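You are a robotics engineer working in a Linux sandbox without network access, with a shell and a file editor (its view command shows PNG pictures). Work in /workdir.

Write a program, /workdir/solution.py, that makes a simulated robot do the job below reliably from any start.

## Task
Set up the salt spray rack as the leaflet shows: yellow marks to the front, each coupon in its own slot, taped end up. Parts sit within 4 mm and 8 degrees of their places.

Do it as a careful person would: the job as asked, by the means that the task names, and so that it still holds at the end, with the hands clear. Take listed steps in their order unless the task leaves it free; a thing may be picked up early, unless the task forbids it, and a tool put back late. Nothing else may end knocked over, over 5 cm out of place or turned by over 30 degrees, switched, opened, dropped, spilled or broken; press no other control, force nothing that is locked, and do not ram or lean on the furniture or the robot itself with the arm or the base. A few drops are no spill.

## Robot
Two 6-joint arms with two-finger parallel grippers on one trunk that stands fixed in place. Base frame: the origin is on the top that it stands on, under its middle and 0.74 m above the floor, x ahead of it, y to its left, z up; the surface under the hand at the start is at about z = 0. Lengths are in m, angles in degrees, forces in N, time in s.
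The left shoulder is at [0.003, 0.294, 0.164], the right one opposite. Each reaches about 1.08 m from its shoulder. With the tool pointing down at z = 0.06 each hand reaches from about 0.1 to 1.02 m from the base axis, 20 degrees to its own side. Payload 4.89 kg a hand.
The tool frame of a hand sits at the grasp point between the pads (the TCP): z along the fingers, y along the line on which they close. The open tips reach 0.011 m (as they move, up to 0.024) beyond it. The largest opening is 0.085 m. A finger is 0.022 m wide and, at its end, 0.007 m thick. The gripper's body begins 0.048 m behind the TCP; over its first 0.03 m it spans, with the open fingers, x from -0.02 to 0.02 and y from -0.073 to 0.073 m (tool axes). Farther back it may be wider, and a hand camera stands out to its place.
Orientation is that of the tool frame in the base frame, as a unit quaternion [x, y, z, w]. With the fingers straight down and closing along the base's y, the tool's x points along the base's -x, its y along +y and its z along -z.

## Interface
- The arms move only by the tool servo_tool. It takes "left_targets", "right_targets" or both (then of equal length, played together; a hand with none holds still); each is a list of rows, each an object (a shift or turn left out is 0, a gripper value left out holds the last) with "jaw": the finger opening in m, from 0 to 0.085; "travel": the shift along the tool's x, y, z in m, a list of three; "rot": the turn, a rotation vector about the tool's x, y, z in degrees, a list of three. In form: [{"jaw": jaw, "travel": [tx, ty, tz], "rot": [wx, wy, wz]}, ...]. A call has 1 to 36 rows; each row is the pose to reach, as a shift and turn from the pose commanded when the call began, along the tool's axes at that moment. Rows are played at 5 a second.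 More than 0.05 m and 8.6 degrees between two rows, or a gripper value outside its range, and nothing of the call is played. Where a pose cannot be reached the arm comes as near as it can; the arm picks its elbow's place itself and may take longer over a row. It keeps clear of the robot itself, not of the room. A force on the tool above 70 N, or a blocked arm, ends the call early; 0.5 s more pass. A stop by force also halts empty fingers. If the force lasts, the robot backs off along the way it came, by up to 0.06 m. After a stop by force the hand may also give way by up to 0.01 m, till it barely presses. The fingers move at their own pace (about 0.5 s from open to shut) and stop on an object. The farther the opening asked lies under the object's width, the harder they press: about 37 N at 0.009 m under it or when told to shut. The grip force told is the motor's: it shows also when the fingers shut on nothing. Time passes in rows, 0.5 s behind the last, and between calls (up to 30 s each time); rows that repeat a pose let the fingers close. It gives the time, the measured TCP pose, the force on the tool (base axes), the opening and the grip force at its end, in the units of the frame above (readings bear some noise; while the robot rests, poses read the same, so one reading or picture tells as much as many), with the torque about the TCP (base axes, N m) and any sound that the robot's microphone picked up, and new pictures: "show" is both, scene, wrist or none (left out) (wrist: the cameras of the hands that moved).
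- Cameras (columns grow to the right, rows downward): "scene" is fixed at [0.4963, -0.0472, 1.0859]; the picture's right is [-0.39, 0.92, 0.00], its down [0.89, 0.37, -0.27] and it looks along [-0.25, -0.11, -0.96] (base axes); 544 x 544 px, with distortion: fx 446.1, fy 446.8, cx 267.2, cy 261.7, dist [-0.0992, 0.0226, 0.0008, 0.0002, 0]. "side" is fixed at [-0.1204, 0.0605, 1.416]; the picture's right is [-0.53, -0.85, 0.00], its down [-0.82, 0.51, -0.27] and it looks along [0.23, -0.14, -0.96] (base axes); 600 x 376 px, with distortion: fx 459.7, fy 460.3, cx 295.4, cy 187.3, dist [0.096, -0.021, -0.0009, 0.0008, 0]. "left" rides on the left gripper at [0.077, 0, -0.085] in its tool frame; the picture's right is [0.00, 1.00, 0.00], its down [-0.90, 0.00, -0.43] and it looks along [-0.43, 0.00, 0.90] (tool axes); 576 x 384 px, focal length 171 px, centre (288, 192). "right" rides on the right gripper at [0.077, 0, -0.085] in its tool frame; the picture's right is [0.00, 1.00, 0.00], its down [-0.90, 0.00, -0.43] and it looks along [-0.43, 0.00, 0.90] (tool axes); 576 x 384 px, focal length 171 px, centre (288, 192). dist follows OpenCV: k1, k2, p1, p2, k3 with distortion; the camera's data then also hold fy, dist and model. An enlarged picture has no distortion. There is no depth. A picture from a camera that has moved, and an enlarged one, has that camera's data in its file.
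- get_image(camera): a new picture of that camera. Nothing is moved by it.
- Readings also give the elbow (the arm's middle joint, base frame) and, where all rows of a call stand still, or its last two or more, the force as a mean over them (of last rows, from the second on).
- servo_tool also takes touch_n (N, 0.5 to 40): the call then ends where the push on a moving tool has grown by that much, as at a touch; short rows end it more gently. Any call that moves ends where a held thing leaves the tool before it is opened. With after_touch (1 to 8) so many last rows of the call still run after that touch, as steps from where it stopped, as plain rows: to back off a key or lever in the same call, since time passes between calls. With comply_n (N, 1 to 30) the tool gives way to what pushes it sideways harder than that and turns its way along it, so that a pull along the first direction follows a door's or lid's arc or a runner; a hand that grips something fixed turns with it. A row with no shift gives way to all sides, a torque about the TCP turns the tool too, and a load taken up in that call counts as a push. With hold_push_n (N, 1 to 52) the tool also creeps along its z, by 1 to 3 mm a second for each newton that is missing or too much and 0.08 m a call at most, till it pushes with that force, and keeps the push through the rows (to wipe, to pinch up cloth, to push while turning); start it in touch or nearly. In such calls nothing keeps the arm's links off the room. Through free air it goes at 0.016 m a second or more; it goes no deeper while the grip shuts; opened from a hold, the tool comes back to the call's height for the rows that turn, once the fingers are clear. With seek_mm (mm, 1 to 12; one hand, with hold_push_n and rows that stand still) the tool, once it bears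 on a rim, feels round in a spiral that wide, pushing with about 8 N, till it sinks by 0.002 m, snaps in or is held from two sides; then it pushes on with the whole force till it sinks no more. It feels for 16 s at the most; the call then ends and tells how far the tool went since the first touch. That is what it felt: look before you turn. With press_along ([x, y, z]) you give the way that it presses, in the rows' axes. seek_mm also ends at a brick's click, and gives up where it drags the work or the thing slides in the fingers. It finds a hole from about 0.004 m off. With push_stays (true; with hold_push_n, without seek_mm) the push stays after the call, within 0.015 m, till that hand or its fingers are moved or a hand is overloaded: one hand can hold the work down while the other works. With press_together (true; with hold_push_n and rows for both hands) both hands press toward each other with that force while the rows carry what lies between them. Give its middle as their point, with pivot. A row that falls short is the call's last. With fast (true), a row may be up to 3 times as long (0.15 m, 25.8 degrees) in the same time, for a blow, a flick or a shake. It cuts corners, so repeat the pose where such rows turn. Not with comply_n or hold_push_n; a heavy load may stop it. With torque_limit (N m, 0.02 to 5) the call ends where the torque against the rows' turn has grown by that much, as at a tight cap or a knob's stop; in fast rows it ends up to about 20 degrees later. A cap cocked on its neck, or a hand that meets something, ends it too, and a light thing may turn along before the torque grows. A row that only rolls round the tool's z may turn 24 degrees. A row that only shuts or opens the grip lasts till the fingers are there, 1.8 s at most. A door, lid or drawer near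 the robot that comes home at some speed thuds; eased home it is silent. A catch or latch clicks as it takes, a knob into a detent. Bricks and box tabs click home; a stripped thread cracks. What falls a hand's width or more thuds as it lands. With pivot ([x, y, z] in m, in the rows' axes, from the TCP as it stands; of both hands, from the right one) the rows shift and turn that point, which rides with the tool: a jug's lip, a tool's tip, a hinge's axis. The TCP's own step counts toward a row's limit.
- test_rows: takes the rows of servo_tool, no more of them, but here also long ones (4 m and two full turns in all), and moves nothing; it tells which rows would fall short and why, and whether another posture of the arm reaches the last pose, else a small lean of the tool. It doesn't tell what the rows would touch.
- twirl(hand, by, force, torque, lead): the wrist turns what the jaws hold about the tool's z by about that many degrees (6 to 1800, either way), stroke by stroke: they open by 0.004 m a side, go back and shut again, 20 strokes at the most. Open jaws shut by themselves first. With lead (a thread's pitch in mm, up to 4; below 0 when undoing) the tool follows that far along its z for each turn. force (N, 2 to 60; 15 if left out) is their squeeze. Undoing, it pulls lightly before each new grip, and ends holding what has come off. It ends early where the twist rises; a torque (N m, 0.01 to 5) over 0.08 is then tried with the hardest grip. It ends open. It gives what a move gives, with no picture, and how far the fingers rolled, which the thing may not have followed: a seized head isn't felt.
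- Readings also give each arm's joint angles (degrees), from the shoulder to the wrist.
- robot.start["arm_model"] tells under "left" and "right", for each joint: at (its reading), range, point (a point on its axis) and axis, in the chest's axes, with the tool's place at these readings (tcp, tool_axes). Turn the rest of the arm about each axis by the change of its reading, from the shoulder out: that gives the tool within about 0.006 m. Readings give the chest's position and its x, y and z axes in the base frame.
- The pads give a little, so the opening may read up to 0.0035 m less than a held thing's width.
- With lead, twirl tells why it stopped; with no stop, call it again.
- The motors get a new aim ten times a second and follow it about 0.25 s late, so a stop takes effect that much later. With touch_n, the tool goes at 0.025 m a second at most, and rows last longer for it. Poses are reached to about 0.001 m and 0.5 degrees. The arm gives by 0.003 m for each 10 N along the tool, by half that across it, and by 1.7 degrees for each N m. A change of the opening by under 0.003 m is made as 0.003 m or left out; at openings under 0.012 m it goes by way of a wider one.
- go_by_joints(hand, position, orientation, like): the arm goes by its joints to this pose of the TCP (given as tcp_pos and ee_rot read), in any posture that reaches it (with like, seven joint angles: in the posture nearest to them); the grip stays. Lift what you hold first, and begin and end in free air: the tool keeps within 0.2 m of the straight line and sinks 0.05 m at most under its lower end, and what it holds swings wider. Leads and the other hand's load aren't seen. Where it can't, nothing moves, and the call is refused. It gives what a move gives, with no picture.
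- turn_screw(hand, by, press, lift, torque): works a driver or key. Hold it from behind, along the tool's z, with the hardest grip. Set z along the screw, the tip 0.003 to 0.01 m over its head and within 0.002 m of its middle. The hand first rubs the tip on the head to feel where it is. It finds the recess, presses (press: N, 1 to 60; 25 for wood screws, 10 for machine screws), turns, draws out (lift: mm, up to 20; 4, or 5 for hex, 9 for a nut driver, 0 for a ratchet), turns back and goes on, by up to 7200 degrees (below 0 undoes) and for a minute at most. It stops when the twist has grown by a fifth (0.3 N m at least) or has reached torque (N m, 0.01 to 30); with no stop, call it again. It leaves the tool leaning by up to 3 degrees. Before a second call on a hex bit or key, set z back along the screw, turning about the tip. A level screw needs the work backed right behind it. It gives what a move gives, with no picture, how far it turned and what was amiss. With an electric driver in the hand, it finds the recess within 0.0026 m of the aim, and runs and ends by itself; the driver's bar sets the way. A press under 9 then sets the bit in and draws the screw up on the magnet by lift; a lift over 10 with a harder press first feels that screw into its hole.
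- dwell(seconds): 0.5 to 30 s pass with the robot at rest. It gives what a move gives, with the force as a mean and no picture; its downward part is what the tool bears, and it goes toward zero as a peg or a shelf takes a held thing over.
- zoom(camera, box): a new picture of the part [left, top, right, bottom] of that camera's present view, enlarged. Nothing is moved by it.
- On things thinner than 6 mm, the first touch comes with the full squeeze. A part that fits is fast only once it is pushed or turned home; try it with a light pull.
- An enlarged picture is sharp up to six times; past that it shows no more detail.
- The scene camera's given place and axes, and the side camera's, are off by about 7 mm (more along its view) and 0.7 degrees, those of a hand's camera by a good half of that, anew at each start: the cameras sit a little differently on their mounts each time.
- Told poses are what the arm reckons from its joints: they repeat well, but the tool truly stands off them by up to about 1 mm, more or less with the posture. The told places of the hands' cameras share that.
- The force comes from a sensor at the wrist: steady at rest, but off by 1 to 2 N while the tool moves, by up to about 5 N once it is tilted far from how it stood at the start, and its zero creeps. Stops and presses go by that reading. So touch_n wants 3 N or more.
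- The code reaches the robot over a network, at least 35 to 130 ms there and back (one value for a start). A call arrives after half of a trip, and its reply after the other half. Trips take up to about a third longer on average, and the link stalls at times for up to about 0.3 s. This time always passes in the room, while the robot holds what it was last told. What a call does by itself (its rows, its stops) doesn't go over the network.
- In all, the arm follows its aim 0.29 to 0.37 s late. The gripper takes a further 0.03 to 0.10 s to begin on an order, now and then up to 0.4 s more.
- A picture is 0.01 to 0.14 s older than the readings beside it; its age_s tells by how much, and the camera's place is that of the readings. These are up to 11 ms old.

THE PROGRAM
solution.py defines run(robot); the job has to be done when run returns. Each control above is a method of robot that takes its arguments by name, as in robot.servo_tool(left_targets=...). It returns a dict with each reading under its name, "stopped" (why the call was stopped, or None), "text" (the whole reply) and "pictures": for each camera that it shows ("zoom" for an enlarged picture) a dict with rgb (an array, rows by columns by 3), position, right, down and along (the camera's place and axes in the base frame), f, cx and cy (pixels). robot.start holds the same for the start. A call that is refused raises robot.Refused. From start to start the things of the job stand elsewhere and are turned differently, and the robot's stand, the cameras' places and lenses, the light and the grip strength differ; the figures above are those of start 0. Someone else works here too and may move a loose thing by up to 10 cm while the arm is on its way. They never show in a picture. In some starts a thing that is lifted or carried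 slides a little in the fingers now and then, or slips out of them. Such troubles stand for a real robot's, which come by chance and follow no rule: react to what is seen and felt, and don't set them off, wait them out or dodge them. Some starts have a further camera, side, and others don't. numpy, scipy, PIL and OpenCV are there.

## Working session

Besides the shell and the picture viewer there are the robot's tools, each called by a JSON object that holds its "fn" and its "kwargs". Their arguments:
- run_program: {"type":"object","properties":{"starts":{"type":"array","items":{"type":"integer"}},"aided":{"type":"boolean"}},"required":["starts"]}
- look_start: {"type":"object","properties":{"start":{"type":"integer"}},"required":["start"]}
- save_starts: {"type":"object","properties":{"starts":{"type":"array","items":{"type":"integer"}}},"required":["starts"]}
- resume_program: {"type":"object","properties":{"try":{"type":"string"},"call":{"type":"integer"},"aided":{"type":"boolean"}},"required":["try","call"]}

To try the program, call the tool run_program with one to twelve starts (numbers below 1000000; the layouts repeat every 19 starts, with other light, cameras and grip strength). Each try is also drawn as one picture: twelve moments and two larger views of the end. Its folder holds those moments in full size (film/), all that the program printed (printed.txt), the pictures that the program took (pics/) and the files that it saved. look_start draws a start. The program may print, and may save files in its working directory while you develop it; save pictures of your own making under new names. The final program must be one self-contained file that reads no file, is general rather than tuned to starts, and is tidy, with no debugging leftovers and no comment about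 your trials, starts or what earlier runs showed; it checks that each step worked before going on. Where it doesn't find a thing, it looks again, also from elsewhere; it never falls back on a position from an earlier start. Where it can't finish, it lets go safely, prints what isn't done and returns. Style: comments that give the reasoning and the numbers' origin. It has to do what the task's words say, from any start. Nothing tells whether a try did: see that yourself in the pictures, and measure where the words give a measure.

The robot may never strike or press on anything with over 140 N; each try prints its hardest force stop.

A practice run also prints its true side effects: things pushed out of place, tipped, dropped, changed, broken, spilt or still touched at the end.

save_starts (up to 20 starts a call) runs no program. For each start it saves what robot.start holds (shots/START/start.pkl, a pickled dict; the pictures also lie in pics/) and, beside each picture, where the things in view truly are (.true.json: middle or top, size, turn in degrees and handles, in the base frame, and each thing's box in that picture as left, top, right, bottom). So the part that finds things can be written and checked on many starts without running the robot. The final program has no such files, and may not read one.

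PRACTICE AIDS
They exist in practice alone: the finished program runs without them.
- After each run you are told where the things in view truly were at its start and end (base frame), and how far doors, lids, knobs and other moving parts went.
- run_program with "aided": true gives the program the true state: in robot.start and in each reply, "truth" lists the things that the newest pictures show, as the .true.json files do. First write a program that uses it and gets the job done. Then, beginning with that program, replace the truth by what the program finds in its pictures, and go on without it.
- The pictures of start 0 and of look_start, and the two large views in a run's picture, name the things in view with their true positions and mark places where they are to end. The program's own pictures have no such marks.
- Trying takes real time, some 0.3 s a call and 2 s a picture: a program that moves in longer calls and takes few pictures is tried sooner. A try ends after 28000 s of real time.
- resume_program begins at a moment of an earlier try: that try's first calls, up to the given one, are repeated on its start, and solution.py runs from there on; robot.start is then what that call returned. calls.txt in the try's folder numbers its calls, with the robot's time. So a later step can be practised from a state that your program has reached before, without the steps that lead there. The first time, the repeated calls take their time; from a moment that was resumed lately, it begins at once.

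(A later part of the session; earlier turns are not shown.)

View /workdir/v/a.png

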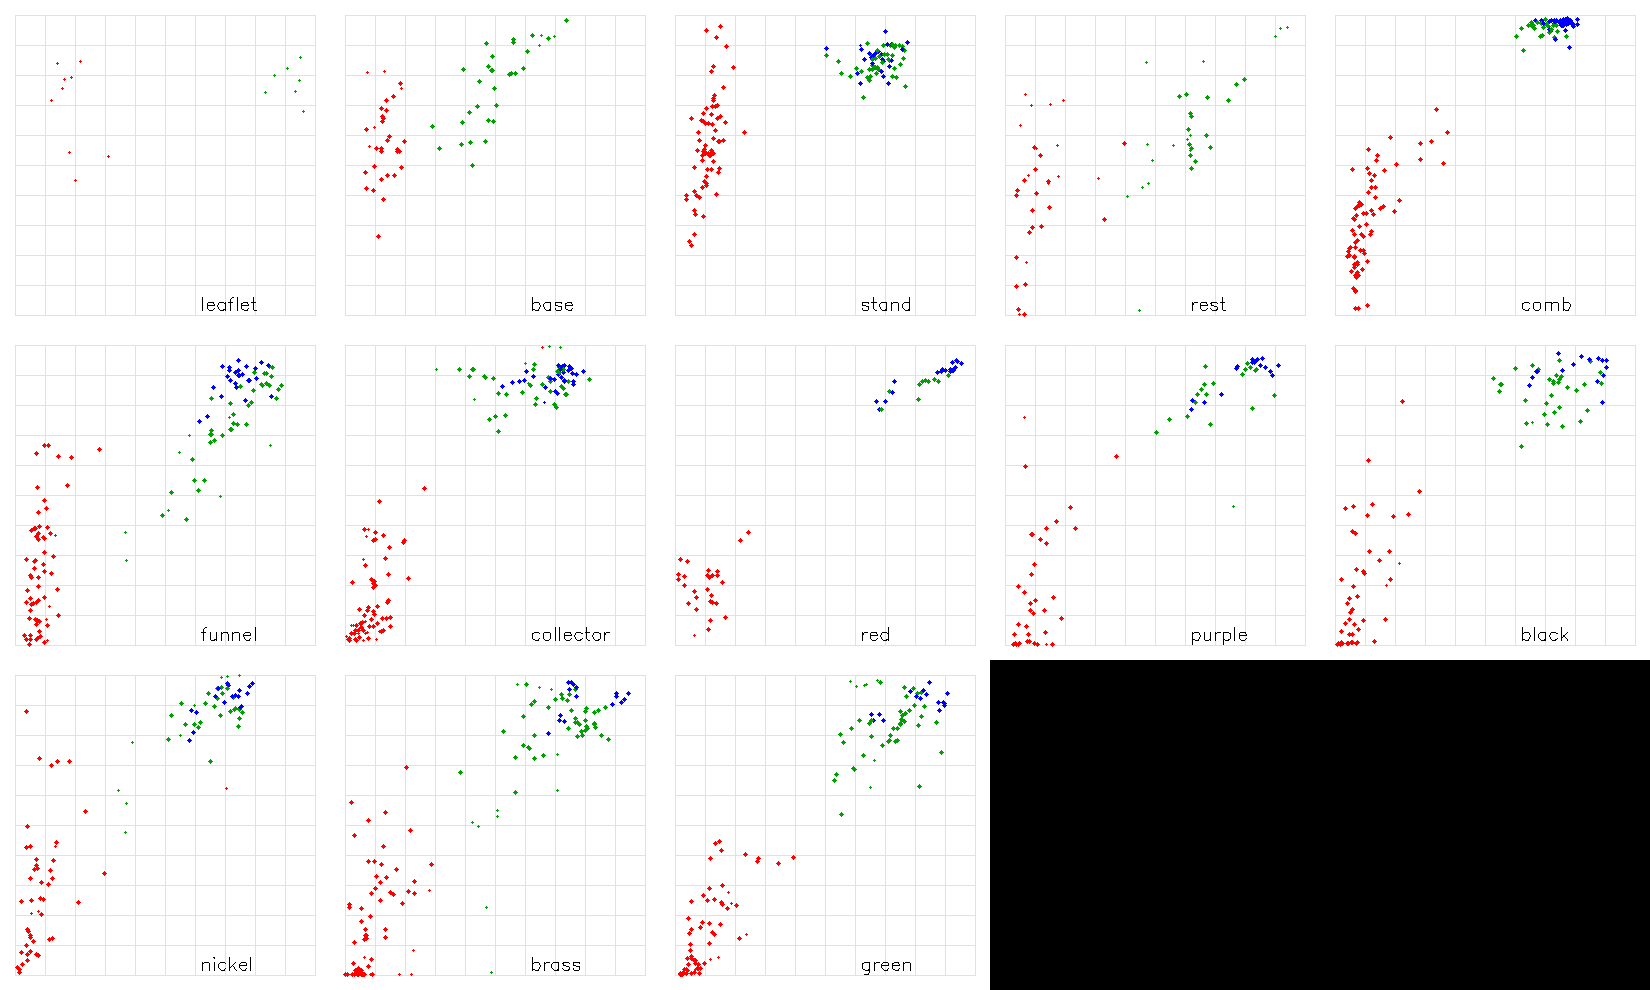

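```bash
cd /workdir && ls -la . src && wc -l src/*.py && cat src/10_geom.py src/20_kin.py src/30_solids.py
```

```text
.:
total 2472
drwxr-xr-x  9 agent agent    4096 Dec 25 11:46 .
drwxr-xr-x 22 root  root     4096 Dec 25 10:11 ..
-rw-r--r--  1 agent agent     196 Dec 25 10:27 E12r.pkl
-rw-r--r--  1 agent agent   11503 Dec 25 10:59 aid1.py
-rw-r--r--  1 agent agent     719 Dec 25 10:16 chk.py
-rw-r--r--  1 agent agent     876 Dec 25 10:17 chk2.py
-rw-r--r--  1 agent agent    1167 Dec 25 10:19 chk3.py
-rw-r--r--  1 agent agent     480 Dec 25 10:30 chk4.py
-rw-r--r--  1 agent agent    2056 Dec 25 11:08 dev.py
-rw-r--r--  1 agent agent    2523 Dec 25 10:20 e1.py
-rw-r--r--  1 agent agent    3154 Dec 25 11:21 e1fit.pkl
-rw-r--r--  1 agent agent    2481 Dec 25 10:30 e2.py
-rw-r--r--  1 agent agent    2638 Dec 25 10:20 exp_common.py
-rw-r--r--  1 agent agent     905 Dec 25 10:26 f2.py
-rw-r--r--  1 agent agent    1934 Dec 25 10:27 f3.py
-rw-r--r--  1 agent agent    1150 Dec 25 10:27 f4.py
-rw-r--r--  1 agent agent    1647 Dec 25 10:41 fake.py
-rw-r--r--  1 agent agent    4582 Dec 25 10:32 feas.py
-rw-r--r--  1 agent agent    4622 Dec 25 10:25 fitdims.py
-rw-r--r--  1 agent agent    1479 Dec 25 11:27 looks_tmp.py
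-rw-r--r--  1 agent agent     585 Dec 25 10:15 mont.py
-rw-r--r--  1 agent agent 2189726 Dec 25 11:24 paints.pkl
drwxr-xr-x  2 agent agent    4096 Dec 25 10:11 pics
drwxr-xr-x 19 agent agent    4096 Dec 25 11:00 runs
drwxr-xr-x 21 agent agent    4096 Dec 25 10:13 shots
-rw-r--r--  1 agent agent   35757 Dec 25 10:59 solution.py
drwxr-xr-x  2 agent agent    4096 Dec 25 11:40 src
drwxr-xr-x  2 agent agent    4096 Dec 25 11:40 src_old
drwxr-xr-x  3 agent agent    4096 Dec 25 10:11 start0
-rw-r--r--  1 agent agent     830 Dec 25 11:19 t1.py
-rw-r--r--  1 agent agent     914 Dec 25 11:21 t2.py
-rw-r--r--  1 agent agent    2055 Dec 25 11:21 t3.py
-rw-r--r--  1 agent agent    1768 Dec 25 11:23 t4.py
-rw-r--r--  1 agent agent     771 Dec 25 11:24 t5.py
-rw-r--r--  1 agent agent    2434 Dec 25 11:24 t6.py
-rw-r--r--  1 agent agent    1412 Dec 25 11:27 t7.py
-rw-r--r--  1 agent agent    1013 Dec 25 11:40 t8.py
-rw-r--r--  1 agent agent  122256 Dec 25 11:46 t9.pkl
-rw-r--r--  1 agent agent    1821 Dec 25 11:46 t9.py
-rw-r--r--  1 agent agent     787 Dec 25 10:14 tab.py
drwxr-xr-x  2 agent agent    4096 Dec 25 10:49 v
-rw-r--r--  1 agent agent    2542 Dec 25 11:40 vd.py
-rw-r--r--  1 agent agent    2284 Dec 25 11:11 why.py

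src:
total 84
drwxr-xr-x 2 agent agent  4096 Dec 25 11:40 .
drwxr-xr-x 9 agent agent  4096 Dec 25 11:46 ..
-rw-r--r-- 1 agent agent  2024 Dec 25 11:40 10_geom.py
-rw-r--r-- 1 agent agent  3627 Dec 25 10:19 20_kin.py
-rw-r--r-- 1 agent agent  5846 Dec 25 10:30 30_solids.py
-rw-r--r-- 1 agent agent  2154 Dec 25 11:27 33_paints.py
-rw-r--r-- 1 agent agent  4427 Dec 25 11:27 35_looks.py
-rw-r--r-- 1 agent agent  7299 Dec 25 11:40 40_parts.py
-rw-r--r-- 1 agent agent  3077 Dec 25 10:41 50_arms.py
-rw-r--r-- 1 agent agent  6113 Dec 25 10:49 55_plan.py
-rw-r--r-- 1 agent agent 10733 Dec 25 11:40 60_views.py
-rw-r--r-- 1 agent agent  5372 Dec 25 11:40 65_search.py
-rw-r--r-- 1 agent agent  4564 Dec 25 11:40 70_scene.py
   84 src/10_geom.py
   73 src/20_kin.py
  131 src/30_solids.py
   40 src/33_paints.py
   83 src/35_looks.py
  126 src/40_parts.py
   73 src/50_arms.py
  124 src/55_plan.py
  216 src/60_views.py
   99 src/65_search.py
   89 src/70_scene.py
 1138 total
from functools import cached_property

import cv2
import numpy as np
from scipy.optimize import linear_sum_assignment
from scipy.spatial.transform import Rotation

# ------------------------------------------------------------------ poses
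# A pose is a 4 x 4 matrix; lengths are in m, angles in degrees.


def pose(p=(0, 0, 0), R=None):
    T = np.eye(4)
    T[:3, 3] = p
    if R is not None:
        T[:3, :3] = R
    return T


def shift(x=0.0, y=0.0, z=0.0):
    return pose((x, y, z))


def turn(axis, angle):
    return pose(R=Rotation.from_euler(axis, angle, degrees=True).as_matrix())


def flat(x, y, yaw, z=0.0):
    """The pose of something that stands upright."""
    return shift(x, y, z) @ turn("z", yaw)


def small(v):
    """The pose for a shift v[:3] and a rotation vector v[3:] (radians)."""
    return pose(v[:3], cv2.Rodrigues(np.asarray(v[3:6], float))[0])


def inv(T):
    return pose(-T[:3, :3].T @ T[:3, 3], T[:3, :3].T)


def apply(T, P):
    return np.asarray(P, float) @ T[:3, :3].T + T[:3, 3]


def rotvec(T):
    return Rotation.from_matrix(T[:3, :3]).as_rotvec(degrees=True)


def yaw_of(T):
    return np.degrees(np.arctan2(T[1, 0], T[0, 0]))


def norm(v):
    return np.linalg.norm(v, axis=-1)


def unit(v):
    v = np.asarray(v, float)
    return v / np.maximum(norm(v), 1e-12)[..., None]


def angle(a, b):
    return np.degrees(np.arccos(np.clip(unit(a) @ unit(b), -1, 1)))


def gap(A, B):
    """How far apart two poses are: (m, degrees)."""
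    return norm(A[:3, 3] - B[:3, 3]), norm(rotvec(inv(A) @ B))


def between(A, B, t):
    R = Rotation.from_rotvec(t * rotvec(inv(A) @ B), degrees=True).as_matrix()
    return pose(A[:3, 3] + t * (B[:3, 3] - A[:3, 3]), A[:3, :3] @ R)


def frame(p, z, x):
    """The pose at p with this z axis and the x axis as near to x as can be."""
    z = unit(z)
    x = unit(np.asarray(x, float) - z * (z @ np.asarray(x, float)))
    return pose(p, np.column_stack([x, np.cross(z, x), z]))


DOWN = turn("y", 180)  # the tool's fingers straight down


# ------------------------------------------------------------------ the arms
# Link lengths are those of robot.start["arm_model"] with its joints turned to
# zero. The left arm is the mirror image of the right one. q holds the six
# moving joints (the third of the seven readings is always 0).
HANDS = ("left", "right")
MIRROR = {"left": np.array([1.0, -1.0, 1.0]), "right": np.ones(3)}
ARM_FOOT = np.array([0.06, -0.42, 0.164])
UPPER, FORE, ASIDE, WRIST, TOOL = 0.425, 0.392, 0.134, 0.100, 0.242
# The joints' ranges less a few degrees; the fifth also keeps off its two
# singular postures (0 and 180) and the elbow off the stretched one.
Q_LOW = np.array([-160.0, -90.0, 14.0, -60.0, 15.0, -171.0])
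Q_HIGH = np.array([160.0, 105.0, 161.0, 265.0, 165.0, 171.0])
UP = np.array([0.0, 0.0, 1.0])


def other(hand):
    return "left" if hand == "right" else "right"


def skeleton(hand, Q):
    """For rows of joint angles: the tool poses and the links' axes as capsules."""
    q1, q2, q3, q4, q5, q6 = np.radians(np.atleast_2d(Q)).T[:, :, None]
    u = np.cos(q1) * [1, 0, 0] + np.sin(q1) * [0, 1, 0]
    a = np.cross(UP, u)
    elbow = ARM_FOOT + UPPER * (np.sin(q2) * u + np.cos(q2) * UP)
    wrist = elbow + FORE * (np.sin(q2 + q3) * u + np.cos(q2 + q3) * UP)
    pitch = q2 + q3 - q4
    link = np.cos(pitch) * u - np.sin(pitch) * UP
    z = np.cos(q5) * a + np.sin(q5) * np.cross(a, link)
    x = -np.cos(q6) * link - np.sin(q6) * np.cross(z, link)
    hub = wrist + ASIDE * a + WRIST * link
    ends = np.stack([
        ARM_FOOT - 0.10 * UP + 0 * a, ARM_FOOT + 0.02 * UP + 0 * a,  # foot
        ARM_FOOT + 0 * a, ARM_FOOT + 0.155 * a,                      # shoulder
        ARM_FOOT + 0.138 * a, elbow + 0.138 * a,                     # upper arm
        elbow + 0.155 * a, elbow + 0.02 * a,                         # elbow
        elbow + 0.007 * a, wrist + 0.007 * a,                        # forearm
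        wrist - 0.02 * a, wrist + ASIDE * a,                         # wrist 1
        wrist + ASIDE * a - 0.03 * link, hub,                        # wrist 2
        hub - 0.03 * z, hub + 0.10 * z], 1)                          # wrist 3
    m = MIRROR[hand]
    T = np.zeros((len(u), 4, 4))
    T[:, :3, 0], T[:, :3, 2], T[:, :3, 3], T[:, 3, 3] = x * m, z * m, (hub + TOOL * z) * m, 1
    T[:, :3, 1] = np.cross(T[:, :3, 2], T[:, :3, 0])
    return T, (ends * m).reshape(len(u), -1, 2, 3)


LINK_RADII = np.array([0.070, 0.064, 0.054, 0.062, 0.043, 0.044, 0.044, 0.042])


def solve_arm(hand, T):
    """Joint angles (elbow up, as at the start) for tool poses; NaN where there are none."""
    T = np.reshape(T, (-1, 4, 4))
    m = MIRROR[hand]
    x, z = T[:, :3, 0] * m, T[:, :3, 2] * m
    hub = T[:, :3, 3] * m - TOOL * z - ARM_FOOT
    with np.errstate(invalid="ignore", divide="ignore"):
        q1 = np.arctan2(hub[:, 1], hub[:, 0]) - np.arcsin(ASIDE / np.hypot(hub[:, 0], hub[:, 1]))
        u = np.stack([np.cos(q1), np.sin(q1), 0 * q1], 1)
        a = np.cross(UP, u)
        q5 = np.arccos(np.clip(np.sum(z * a, 1), -1, 1))
        link = unit(np.cross(z, a))
        pitch = np.arctan2(-link[:, 2], np.sum(link * u, 1))
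        wrist = hub - WRIST * link
        r, h = np.sum(wrist * u, 1), wrist[:, 2]
        q3 = np.arccos((r * r + h * h - UPPER ** 2 - FORE ** 2) / (2 * UPPER * FORE))
        q2 = np.arctan2(r, h) - np.arctan2(FORE * np.sin(q3), UPPER + FORE * np.cos(q3))
        q6 = np.arctan2(-np.sum(x * np.cross(z, link), 1), -np.sum(x * link, 1))
    Q = np.degrees(np.stack([q1, q2, q3, q2 + q3 - pitch, q5, q6], 1))
    Q[~np.all((Q >= Q_LOW) & (Q <= Q_HIGH), 1)] = np.nan
    return Q


# ------------------------------------------------------------------ solids
class Solid:
    """A box or an upright cylinder about the pose T, grown all round by `skin`."""

    def __init__(self, T, half, skin=0.0, round_=False):
        self.T, self.half, self.skin, self.round = T, np.asarray(half, float), skin, round_
        self.reach = np.abs(T[:3, :3]) @ self.half + skin

    def moved(self, T, skin=0.0):
        return Solid(T @ self.T, self.half, self.skin + skin, self.round)

    def distance(self, P):
        d = np.abs((P - self.T[:3, 3]) @ self.T[:3, :3])
        if self.round:
            d = np.stack([np.hypot(d[..., 0], d[..., 1]), d[..., 2]], -1) - self.half[1:]
        else:
            d = d - self.half
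        return norm(np.maximum(d, 0)) + np.minimum(d.max(-1), 0) - self.skin

    def blocks(self, eye, P):
        """Which of the sight lines from `eye` to the points P pass through the solid."""
        a = (eye - self.T[:3, 3]) @ self.T[:3, :3]
        d = (P - eye) @ self.T[:3, :3] + 1e-12
        h = self.half + self.skin
        t = (np.stack([-h, h])[:, None] - a) / d
        near, far = t.min(0), t.max(0)
        if self.round:
            A, B = np.sum(d[:, :2] ** 2, 1), d[:, :2] @ a[:2]
            root = B * B - A * (a[:2] @ a[:2] - h[0] ** 2)
            s = np.sqrt(np.maximum(root, 0))
            near[:, 0], far[:, 0] = (-B - s) / A, np.where(root > 0, (-B + s) / A, -1)
        return np.maximum(near.max(1), 0) < np.minimum(far.min(1), 1)


def box(x0, x1, y0, y1, z0, z1, skin=0.0):
    return Solid(shift((x0 + x1) / 2, (y0 + y1) / 2, (z0 + z1) / 2),
                 ((x1 - x0) / 2, (y1 - y0) / 2, (z1 - z0) / 2), skin)


def drum(r, z0, z1, x=0.0, y=0.0):
    return Solid(shift(x, y, (z0 + z1) / 2), (r, r, (z1 - z0) / 2), round_=True)


def rod(a, b, r):
    a, b = np.asarray(a, float), np.asarray(b, float)
    T = frame((a + b) / 2, b - a + 1e-9, (0.6, 0.7, 0.123))
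    return Solid(T, (0, 0, norm(b - a) / 2), r, round_=True)


FAR = 0.05  # clearances are not told apart beyond this


def clearance(solids, P, r):
    """The least gap between the solids and spheres (P: n x m x 3, radii r), for each of the n."""
    r = np.broadcast_to(r, P.shape[:2])
    least = np.full(P.shape[:2], FAR)
    low, high = (P - r[..., None]).min(0) - FAR, (P + r[..., None]).max(0) + FAR
    for s in solids:
        m = np.all((s.T[:3, 3] + s.reach > low) & (s.T[:3, 3] - s.reach < high), 1)
        if m.any():
            least[:, m] = np.minimum(least[:, m], s.distance(P[:, m]) - r[:, m])
    return least.min(1)


# ------------------------------------------------------------------ the robot's body
# The camera mast between the arms (foot, plate, pole, head), measured in pictures.
MAST = [drum(0.048, 0, 0.08), box(-0.118, 0.078, -0.028, 0.028, 0.07, 0.112),
        rod((-0.005, 0, 0.10), (-0.155, 0, 0.75), 0.024), box(-0.19, -0.05, -0.10, 0.10, 0.75, 0.97)]
FOOT = {hand: drum(0.078, 0, 0.10, *(ARM_FOOT * MIRROR[hand])[:2]) for hand in HANDS}
OPEN = 0.085


def tip_reach(jaw):
    """How far the tips stand beyond the TCP: they swing on links 57.5 mm long."""
    return np.sqrt(0.0575 ** 2 - (0.037 - (OPEN - jaw) / 2) ** 2) - 0.033


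def hand_spheres(jaw):
    """The gripper as spheres (x, y, z, r in the tool frame); the first PADS are the fingers."""
    w, t = jaw / 2, tip_reach(jaw)
    knuckle = np.array([w + 0.024, t - 0.052])
    corner = np.array([np.interp(jaw, [0, 0.032, OPEN], v)
                       for v in ([0.052, 0.058, 0.062], [-0.062, -0.070, -0.084])])
    side = [(x, w + 0.0036, t - 0.0036, 0.0036) for x in (-0.0078, 0, 0.0078)]
    side += [(x, w + 0.0068, t - z, 0.0068) for x in (-0.005, 0.005)
             for z in (0.012, 0.019, 0.026, 0.033)]
    pads = [(x, s * y, z, r) for s in (-1, 1) for x, y, z, r in side]
    side = [(x, w + y, t - z, 0.008) for x in (-0.0065, 0.0065)
            for y, z in ((0.008, 0.043), (0.016, 0.051), (0.024, 0.051))]
    side += [(0, *(knuckle + k * (corner - knuckle)), 0.015) for k in (0.3, 0.65, 1)]
    side += [(x, 0.013 + k * (w - 0.006), -0.078 + k * (t + 0.032), 0.008)
             for x in (-0.012, 0.012) for k in (0.5, 0.75)]
    side += [(0, 0.015, -0.068, 0.022), (0, 0.028, -0.088, 0.022),   # palm
             (-0.041, 0.008, -0.094, 0.019), (-0.041, 0.008, -0.110, 0.019)]  # box at its back
    rest = [(x, s * y, z, r) for s in (-1, 1) for x, y, z, r in side]
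    rest += [(0, 0, -0.128, 0.044), (0.052, 0, -0.114, 0.012), (0.081, 0, -0.098, 0.024)]  # camera
    return np.array(pads + rest)


PADS = 22
# The links that move, as spheres strung along their capsules.
_STRUNG = [(i, t) for i, n in enumerate((0, 5, 12, 5, 14, 6, 5, 5)) for t in np.linspace(0, 1, n)]
LINK_OF, ALONG = np.array([i for i, _ in _STRUNG]), np.array([t for _, t in _STRUNG])


def link_spheres(links):
    a, b = links[:, LINK_OF, 0], links[:, LINK_OF, 1]
    return a + ALONG[:, None] * (b - a), LINK_RADII[LINK_OF]


def carried(T, spheres):
    return spheres[:, :3] @ T[:, :3, :3].transpose(0, 2, 1) + T[:, None, :3, 3], spheres[:, 3]


def to_links(links, which, P, r):
    """The least gap between spheres and some links of the same arm, posture by posture."""
    least = np.full(len(P), FAR)
    for i in which:
        a, d = links[:, i, :1], links[:, i, 1:] - links[:, i, :1]
        t = np.clip(np.sum((P - a) * d, -1) / np.sum(d * d, -1), 0, 1)
        least = np.minimum(least, (norm(P - a - t[..., None] * d) - r).min(1) - LINK_RADII[i])
    return least


def arm_solids(hand, q, spheres, skin=0.0):
    """An arm with its gripper, as an obstacle for the other arm or for a camera."""
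    T, links = skeleton(hand, q)
    solids = [rod(a, b, r + skin) for (a, b), r in zip(links[0], LINK_RADII)]
    return solids + [Solid(T[0] @ shift(*s[:3]), (0, 0, 0), s[3] + skin, True) for s in spheres]
```

```bash
cd /workdir && cat src/33_paints.py src/35_looks.py src/40_parts.py
```

```text
# ------------------------------------------------------------------ colours
# A colour is log(red / green), log(blue / green) and log(brightness) after white balance.
# Each paint is a few clusters (middle, spread) measured in pictures: its own colour,
# and that of faces which mirror the blue table.
PAINTS = {
    "table": [((-0.76, 0.34, 4.7), (0.11, 0.045, 0.3)), ((-0.53, 0.29, 4.95), (0.07, 0.035, 0.2))],
    "grey": [((-0.07, 0.03, 4.6), (0.045, 0.04, 0.35))],
    "white": [((-0.04, -0.02, 5.0), (0.045, 0.04, 0.25)), ((-0.18, 0.12, 4.7), (0.06, 0.05, 0.23))],
    "shade": [((-0.04, -0.03, 4.2), (0.045, 0.04, 0.45))],
    "beige": [((0.03, -0.17, 4.5), (0.045, 0.05, 0.38))],
    "tape": [((-0.01, -0.15, 4.9), (0.045, 0.045, 0.25)), ((-0.07, -0.08, 4.65), (0.05, 0.045, 0.2))],
    "yellow": [((0.14, -0.8, 4.75), (0.06, 0.2, 0.22))],
    "orange": [((0.63, -0.83, 3.95), (0.1, 0.18, 0.36)), ((0.35, -0.3, 4.3), (0.09, 0.12, 0.3))],
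    "cap": [((0.73, -0.18, 4.0), (0.14, 0.09, 0.36))],
    "clear": [((-0.42, 0.24, 4.83), (0.08, 0.045, 0.2)), ((-0.2, 0.11, 4.83), (0.08, 0.05, 0.25))],
    "red": [((0.7, -0.1, 3.95), (0.15, 0.12, 0.3))],
    "purple": [((0.16, 0.6, 4.1), (0.08, 0.13, 0.3))],
    "black": [((-0.27, 0.19, 3.6), (0.1, 0.07, 0.2)), ((-0.04, -0.04, 3.6), (0.06, 0.08, 0.2))],
    "nickel": [((-0.3, 0.19, 4.5), (0.1, 0.06, 0.2)), ((-0.02, -0.07, 4.6), (0.05, 0.06, 0.25))],
    "brass": [((0.21, -0.95, 4.15), (0.06, 0.2, 0.3)), ((-0.1, -0.54, 4.05), (0.09, 0.08, 0.22))],
    "green": [((-0.66, -0.23, 3.95), (0.17, 0.09, 0.3))],
}
PAINT_NAMES = list(PAINTS)


def colour(rgb):
    v = np.log(rgb + 10.0)
    return np.stack([v[..., 0] - v[..., 1], v[..., 2] - v[..., 1], v.mean(-1)], -1)


def likeness_table():
    """For each paint, how well each of 64^3 colours goes with it (1 to 0; a half at 3 spreads)."""
    c = colour(np.stack(np.meshgrid(*[np.arange(64) * 4 + 2.0] * 3, indexing="ij"), -1).reshape(-1, 3))
    off = [np.min([norm((c - mean) / spread) for mean, spread in paint], 0) for paint in PAINTS.values()]
    return (1 / (1 + (np.array(off) / 3) ** 6)).astype(np.float32)


LIKENESS = likeness_table()


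# ------------------------------------------------------------------ how things look
class Block:
    """A painted convex piece of a thing: a box, or a cone about z with radii `foot` and `top`.

    A block without height is a mark on the one under it."""

    def __init__(self, solid, paint, foot=None):
        self.solid, self.paint = solid, paint
        x, y, z = solid.half
        if solid.round:
            a = np.radians(np.arange(0, 360, 6))
            top = x * np.column_stack([np.cos(a), np.sin(a)])
            low = top * (1 if foot is None else foot / x)
            self.solid = Solid(solid.T, (low[0, 0], low[0, 0], z), round_=True)
        else:
            low = top = np.array([(x, y), (-x, y), (-x, -y), (x, -y)])
        self.low, self.top = (apply(solid.T, np.insert(c, 2, h, 1)) for c, h in ((low, -z), (top, z)))
        self.axis, self.mark = solid.T[:3, 2], z == 0

    def edges(self):
        """Each edge's ends, the normals of its two faces, and whether it only shows in outline."""
        low, top = self.low, self.top
        low2, top2 = np.roll(low, -1, 0), np.roll(top, -1, 0)
        up = np.tile(self.axis, (len(top), 1))
        if self.mark:
            return [(top, top2, up, 0 * up, False)]
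        side = unit(np.cross(top2 - top, top - low))
        return [(top, top2, up, side, False), (low, low2, side, -up, False),
                (top, low, side, np.roll(side, 1, 0), self.solid.round)]

    def triangles(self):
        low, top = self.low, self.top
        low2, top2 = np.roll(low, -1, 0), np.roll(top, -1, 0)
        faces = [(top, top2, 0 * top + top.mean(0)), (low2, low, 0 * low + low.mean(0)),
                 (low, low2, top2), (low, top2, top)]
        return np.hstack(faces[:1] if self.mark else faces)


class Look:
    """Points on a thing's edges, `spacing` apart, and points spread over its faces."""

    def __init__(self, spacing, *blocks):
        self.blocks = blocks
        self.corners = np.vstack([(b.low, b.top)[i] for b in blocks for i in (0, 1)])
        self.centre = (self.corners.min(0) + self.corners.max(0)) / 2
        self.size = norm(self.corners - self.centre).max()
        rng = np.random.default_rng(0)
        rims, spots = [], []
        for i, block in enumerate(blocks):
            for A, B, N1, N2, smooth in block.edges():
                for j, (a, b, n1, n2) in enumerate(zip(A, B, N1, N2)):
                    n = norm(b - a) / spacing
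                    n = round(n) if n > 1 else int((j + 1) * n) - int(j * n)
                    rims += [(*(a + (k + 0.5) / n * (b - a)), *unit(b - a), *n1, *n2, smooth, i) for k in range(n)]
            a, b, c = block.triangles()
            N = np.cross(b - a, c - a) / 2
            area = norm(N).sum()
            # Small blocks get more than their share of points: they tell the most.
            n = int(70 * np.sqrt(area) / self.size) + 1
            t = np.searchsorted(np.cumsum(norm(N)), (np.arange(n) + 0.5) / n * area)
            P = np.einsum("nk,knx->nx", rng.dirichlet((1, 1, 1), n), [a[t], b[t], c[t]])
            bare = np.all([o.solid.distance(P) > (0.0015 if o.mark else -0.0002)
                           for o in blocks if o is not block] + [np.ones(n, bool)], 0)
            spots += [(*p, *normal, i) for p, normal in zip(P[bare], unit(N[t][bare]))]
        rims, spots = np.array(rims), rng.permutation(spots)
        paints = np.array([PAINT_NAMES.index(b.paint) for b in blocks])
        self.rim, self.tangent, self.normal1, self.normal2 = np.split(rims[:, :12], 4, 1)
        self.smooth, self.rim_paint = rims[:, 12] > 0, paints[rims[:, 13].astype(int)]
        self.spot, self.spot_normal = spots[:, :3], spots[:, 3:6]
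        self.spot_paint = paints[spots[:, 6].astype(int)]
        self.solids = [b.solid.moved(np.eye(4), -0.0001) for b in blocks if not b.mark]

    def outline(self, eye):
        """The edge points that face the eye, and which of them are creases between two faces in view."""
        ray = eye - self.rim
        first, second = np.sum(self.normal1 * ray, 1) > 0, np.sum(self.normal2 * ray, 1) > 0
        crease = first & second
        i = np.flatnonzero((first | second) & ~(crease & self.smooth))
        # The edges run anticlockwise round their first face.
        outward = np.where(first[:, None], np.cross(self.tangent, self.normal1), np.cross(self.normal2, self.tangent))
        return i, outward[i], crease[i]


# ------------------------------------------------------------------ the things
# Sizes were measured in close pictures. Each thing's frame has its origin in the
# middle of its foot and z up; the front of base and comb (yellow mark) is -y.
class Grasp:
    """The tool's pose in a part's frame, for pads that reach `depth` past the origin of F.

    The jaws close along F's y. `pitch` leans the hand about that line, away from
    F's z. To `skim` is to go on down until the fingertips touch what the part lies on."""

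    def __init__(self, F, width, pitch, depth, cost=0.0, skim=False):
        self.T = F @ turn("y", pitch) @ DOWN @ shift(z=depth - tip_reach(width))
        self.width, self.cost, self.skim = width, cost + abs(pitch) / 30, skim


def corner_grasp(F, width, pitch, cost=0.0, skim=False):
    """A grasp that puts the pads' lowest corner level with F's origin (they are 22 mm wide)."""
    p = np.radians(pitch)
    return Grasp(F @ shift(z=0.004 * np.cos(p) + 0.011 * abs(np.sin(p))), width, pitch, 0.004, cost, skim)


class Kind:
    """`spheres` are its shape while it is carried, `alike` the turns about z that leave
    it the same, and `rests` the ways in which it can be put down on the table."""

    def __init__(self, name, look, solids=None, spheres=(), grasps=(), alike=(0,), rests=()):
        self.name, self.look, self.solids = name, look, solids or look.solids
        self.spheres, self.grasps = np.array(spheres), sorted(grasps, key=lambda g: g.cost)
        self.alike = np.array([turn("z", a) for a in alike])
        self.round = len(alike) > 2
        self.rests = [shift(z=-apply(T, look.corners)[:, 2].min()) @ T for T in rests]


class Thing:
    """T is where it was last seen; unless `known`, it may be somewhere else by now."""

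    def __init__(self, kind):
        self.kind, self.name, self.look = kind, kind.name, kind.look
        self.T, self.known = None, False

    def solids(self):
        return [s.moved(self.T) for s in self.kind.solids]

    def middle(self):
        return apply(self.T, self.look.centre)


def painted(paint, *solids):
    return [Block(s, paint) for s in solids]


POCKET_X, SOCKET_X, PLATE_Z = 0.044, 0.125, 0.018
_POCKETS = [box(x - 0.0335, x + 0.0335, -0.0545, 0.0545, 0.016, 0.025) for x in (-POCKET_X, POCKET_X)]
_SOCKETS = [drum(0.0215, 0.016, 0.034, x) for x in (-SOCKET_X, SOCKET_X)]
# The plate's edges are rounded, so its outline is a little smaller than the plate.
BASE = Kind("base", Look(0.008, *painted("grey", box(-0.1546, 0.1546, -0.0646, 0.0646, 0, 0.0172), *_POCKETS, *_SOCKETS),
                         Block(box(-0.1505, 0.1505, -0.0634, -0.0576, 0.0183, 0.0183), "yellow")),
            [box(-0.155, 0.155, -0.065, 0.065, 0, PLATE_Z), *_POCKETS, *_SOCKETS])
HOLDERS = [shift(x, y, 0.004) for x in (-0.082, 0, 0.082) for y in (-0.034, 0.034)]
STAND = Kind("stand", Look(0.008, *painted("beige", box(-0.115, 0.115, -0.05, 0.05, 0, 0.004), *[
    box(-0.0312, 0.0312, -0.0073, 0.0073, -0.001, 0.0158).moved(T) for T in HOLDERS])))
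REST = Kind("rest", Look(0.006, Block(box(-0.065, 0.065, -0.022, 0.022, 0, 0.034), "beige")))
# The leaflet leans back by 30 degrees over its foot plate and prop.
_SHEET = shift(0, -0.0965, 0.003) @ turn("x", -30)
LEAFLET = Kind("leaflet", Look(0.012, Block(box(-0.21, 0.21, 0, 0.002, 0, 0.3).moved(_SHEET), "white")),
               [box(-0.21, 0.21, 0, 0.05, 0, 0.3, 0.001).moved(_SHEET),
                box(-0.21, 0.21, -0.097, 0.097, 0, 0.004, 0.001), box(-0.21, 0.21, 0.02, 0.097, 0, 0.2, 0.001)])

ALL_ROUND = range(-165, 181, 15)
ACROSS = [turn("z", 90), turn("z", -90)]
# A comb is held across its width, the pads 3.5 mm over the pocket's rim. The other grasps
# are for one that has tumbled, which is stood on its end and then taken anew.
COMB = Kind(
    "comb",
    Look(0.004, Block(box(-0.029, 0.029, -0.05, 0.05, 0, 0.026), "white"),
         Block(box(-0.02, 0.02, -0.048, -0.04, 0.0263, 0.0263), "yellow"),
         *painted("shade", *[box(-0.0256, 0.0256, y, y + 0.0073, 0.026, 0.026) for y in (-0.03, 0, 0.03)])),
    spheres=[(x, y, 0.013, 0.015) for x in (-0.017, 0.017) for y in (-0.038, -0.013, 0.013, 0.038)],
    grasps=[corner_grasp(shift(0, y, 0.0105) @ F, 0.058, pitch, abs(y) / 0.015)
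            for y in (0, -0.015, 0.015, -0.03, 0.03) for F in ACROSS for pitch in range(-45, 46, 15)]
    + [Grasp(shift(0, y, 0.013) @ F, 0.058, pitch, 0.004, 3)
       for y in (-0.03, 0.03) for F in ACROSS for pitch in ALL_ROUND if abs(pitch) >= 45]
    + [Grasp(shift(0, y, 0.013) @ turn("x", a), 0.026, pitch, 0.01, 5)
       for y in (-0.025, 0.025) for a in (-90, 90) for pitch in ALL_ROUND],
    rests=[turn("x", a) for a in (0, 90, -90)])

# A coupon is held by its edges, else by the tape, so that its test faces stay clean.
# One that lies flat is skimmed off by its edges or its ends.
_COUPON_GRASPS = (
    [Grasp(shift(z=0.059) @ ACROSS[0], 0.05, pitch, 0.014) for pitch in range(-80, 81, 10)]
    + [Grasp(shift(z=0.067) @ ACROSS[0], 0.05, pitch, 0.008, 1) for pitch in range(-80, 81, 10)]
    + [Grasp(shift(x, 0, 0.067), 0.0035, pitch, 0.008, 4 + abs(x) / 0.012)
       for x in (0, -0.014, 0.014) for pitch in range(-60, 61, 15)]
    + [corner_grasp(shift(0, -0.002, z) @ turn("x", 90) @ F, 0.05, pitch, cost, True)
       for z, cost in ((0.056, 4), (0.038, 5), (0.018, 7)) for F in ACROSS for pitch in range(-45, 46, 15)]
    + [corner_grasp(shift(x, -0.002, 0.0375) @ turn("x", 90) @ turn("z", a), 0.075, pitch, 8, True)
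       for x in (0, -0.015, 0.015) for a in (0, 180) for pitch in (-30, 0, 30)])
COUPONS = [Kind(
    paint,
    Look(0.004, Block(box(-0.025, 0.025, -0.0015, 0.0015, 0, 0.067), paint),
         Block(box(-0.02525, 0.02525, -0.00176, 0.00176, 0.066, 0.0752), "tape")),
    [box(-0.025, 0.025, -0.0015, 0.0015, 0, 0.075)],
    [(x, 0, z, 0.005) for x in (-0.021, -0.007, 0.007, 0.021) for z in (0.004, 0.02, 0.037, 0.054, 0.071)],
    _COUPON_GRASPS, (0, 180), [turn("x", 90)]) for paint in ("red", "purple", "black", "nickel", "brass", "green")]

COLLECTOR = Kind(
    "collector", Look(0.004, Block(drum(0.016, 0, 0.0674), "clear"), Block(drum(0.0156, 0.0673, 0.0744), "cap")),
    [drum(0.016, 0, 0.075)], [(0, 0, z, 0.018) for z in (0.014, 0.03, 0.046, 0.062)],
    [Grasp(shift(z=0.058), 0.032, pitch, 0.014) for pitch in range(-30, 46, 15)]
    + [Grasp(shift(z=z), 0.032, pitch, 0.007, cost)
       for z, cost in ((0.056, 1), (0.038, 2), (0.016, 3)) for pitch in ALL_ROUND],
    range(0, 360, 15), [np.eye(4), turn("x", 90)])

# A funnel is held by the band under its rim, or by the spout if it lies mouth down.
# Lying on band and spout, its axis is 68 degrees from upright.
FUNNEL = Kind(
    "funnel",
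    Look(0.004, Block(drum(0.028, 0.03, 0.06), "orange", foot=0.006),
         *painted("orange", drum(0.028, 0.06, 0.072), drum(0.009, 0.0265, 0.03), drum(0.005, 0, 0.029))),
    [drum(0.028, 0.057, 0.072), drum(0.023, 0.049, 0.057), drum(0.017, 0.04, 0.049),
     drum(0.011, 0.027, 0.04), drum(0.005, 0, 0.03)],
    [(0, 0, 0.005, 0.006), (0, 0, 0.022, 0.01), (0, 0, 0.058, 0.031)],
    [Grasp(shift(z=0.066), 0.056, pitch, 0.012) for pitch in ALL_ROUND]
    + [Grasp(shift(z=0.012), 0.01, pitch, 0.003, 4) for pitch in ALL_ROUND if abs(pitch) >= 60],
    range(0, 360, 15), [turn("x", 68)])
```

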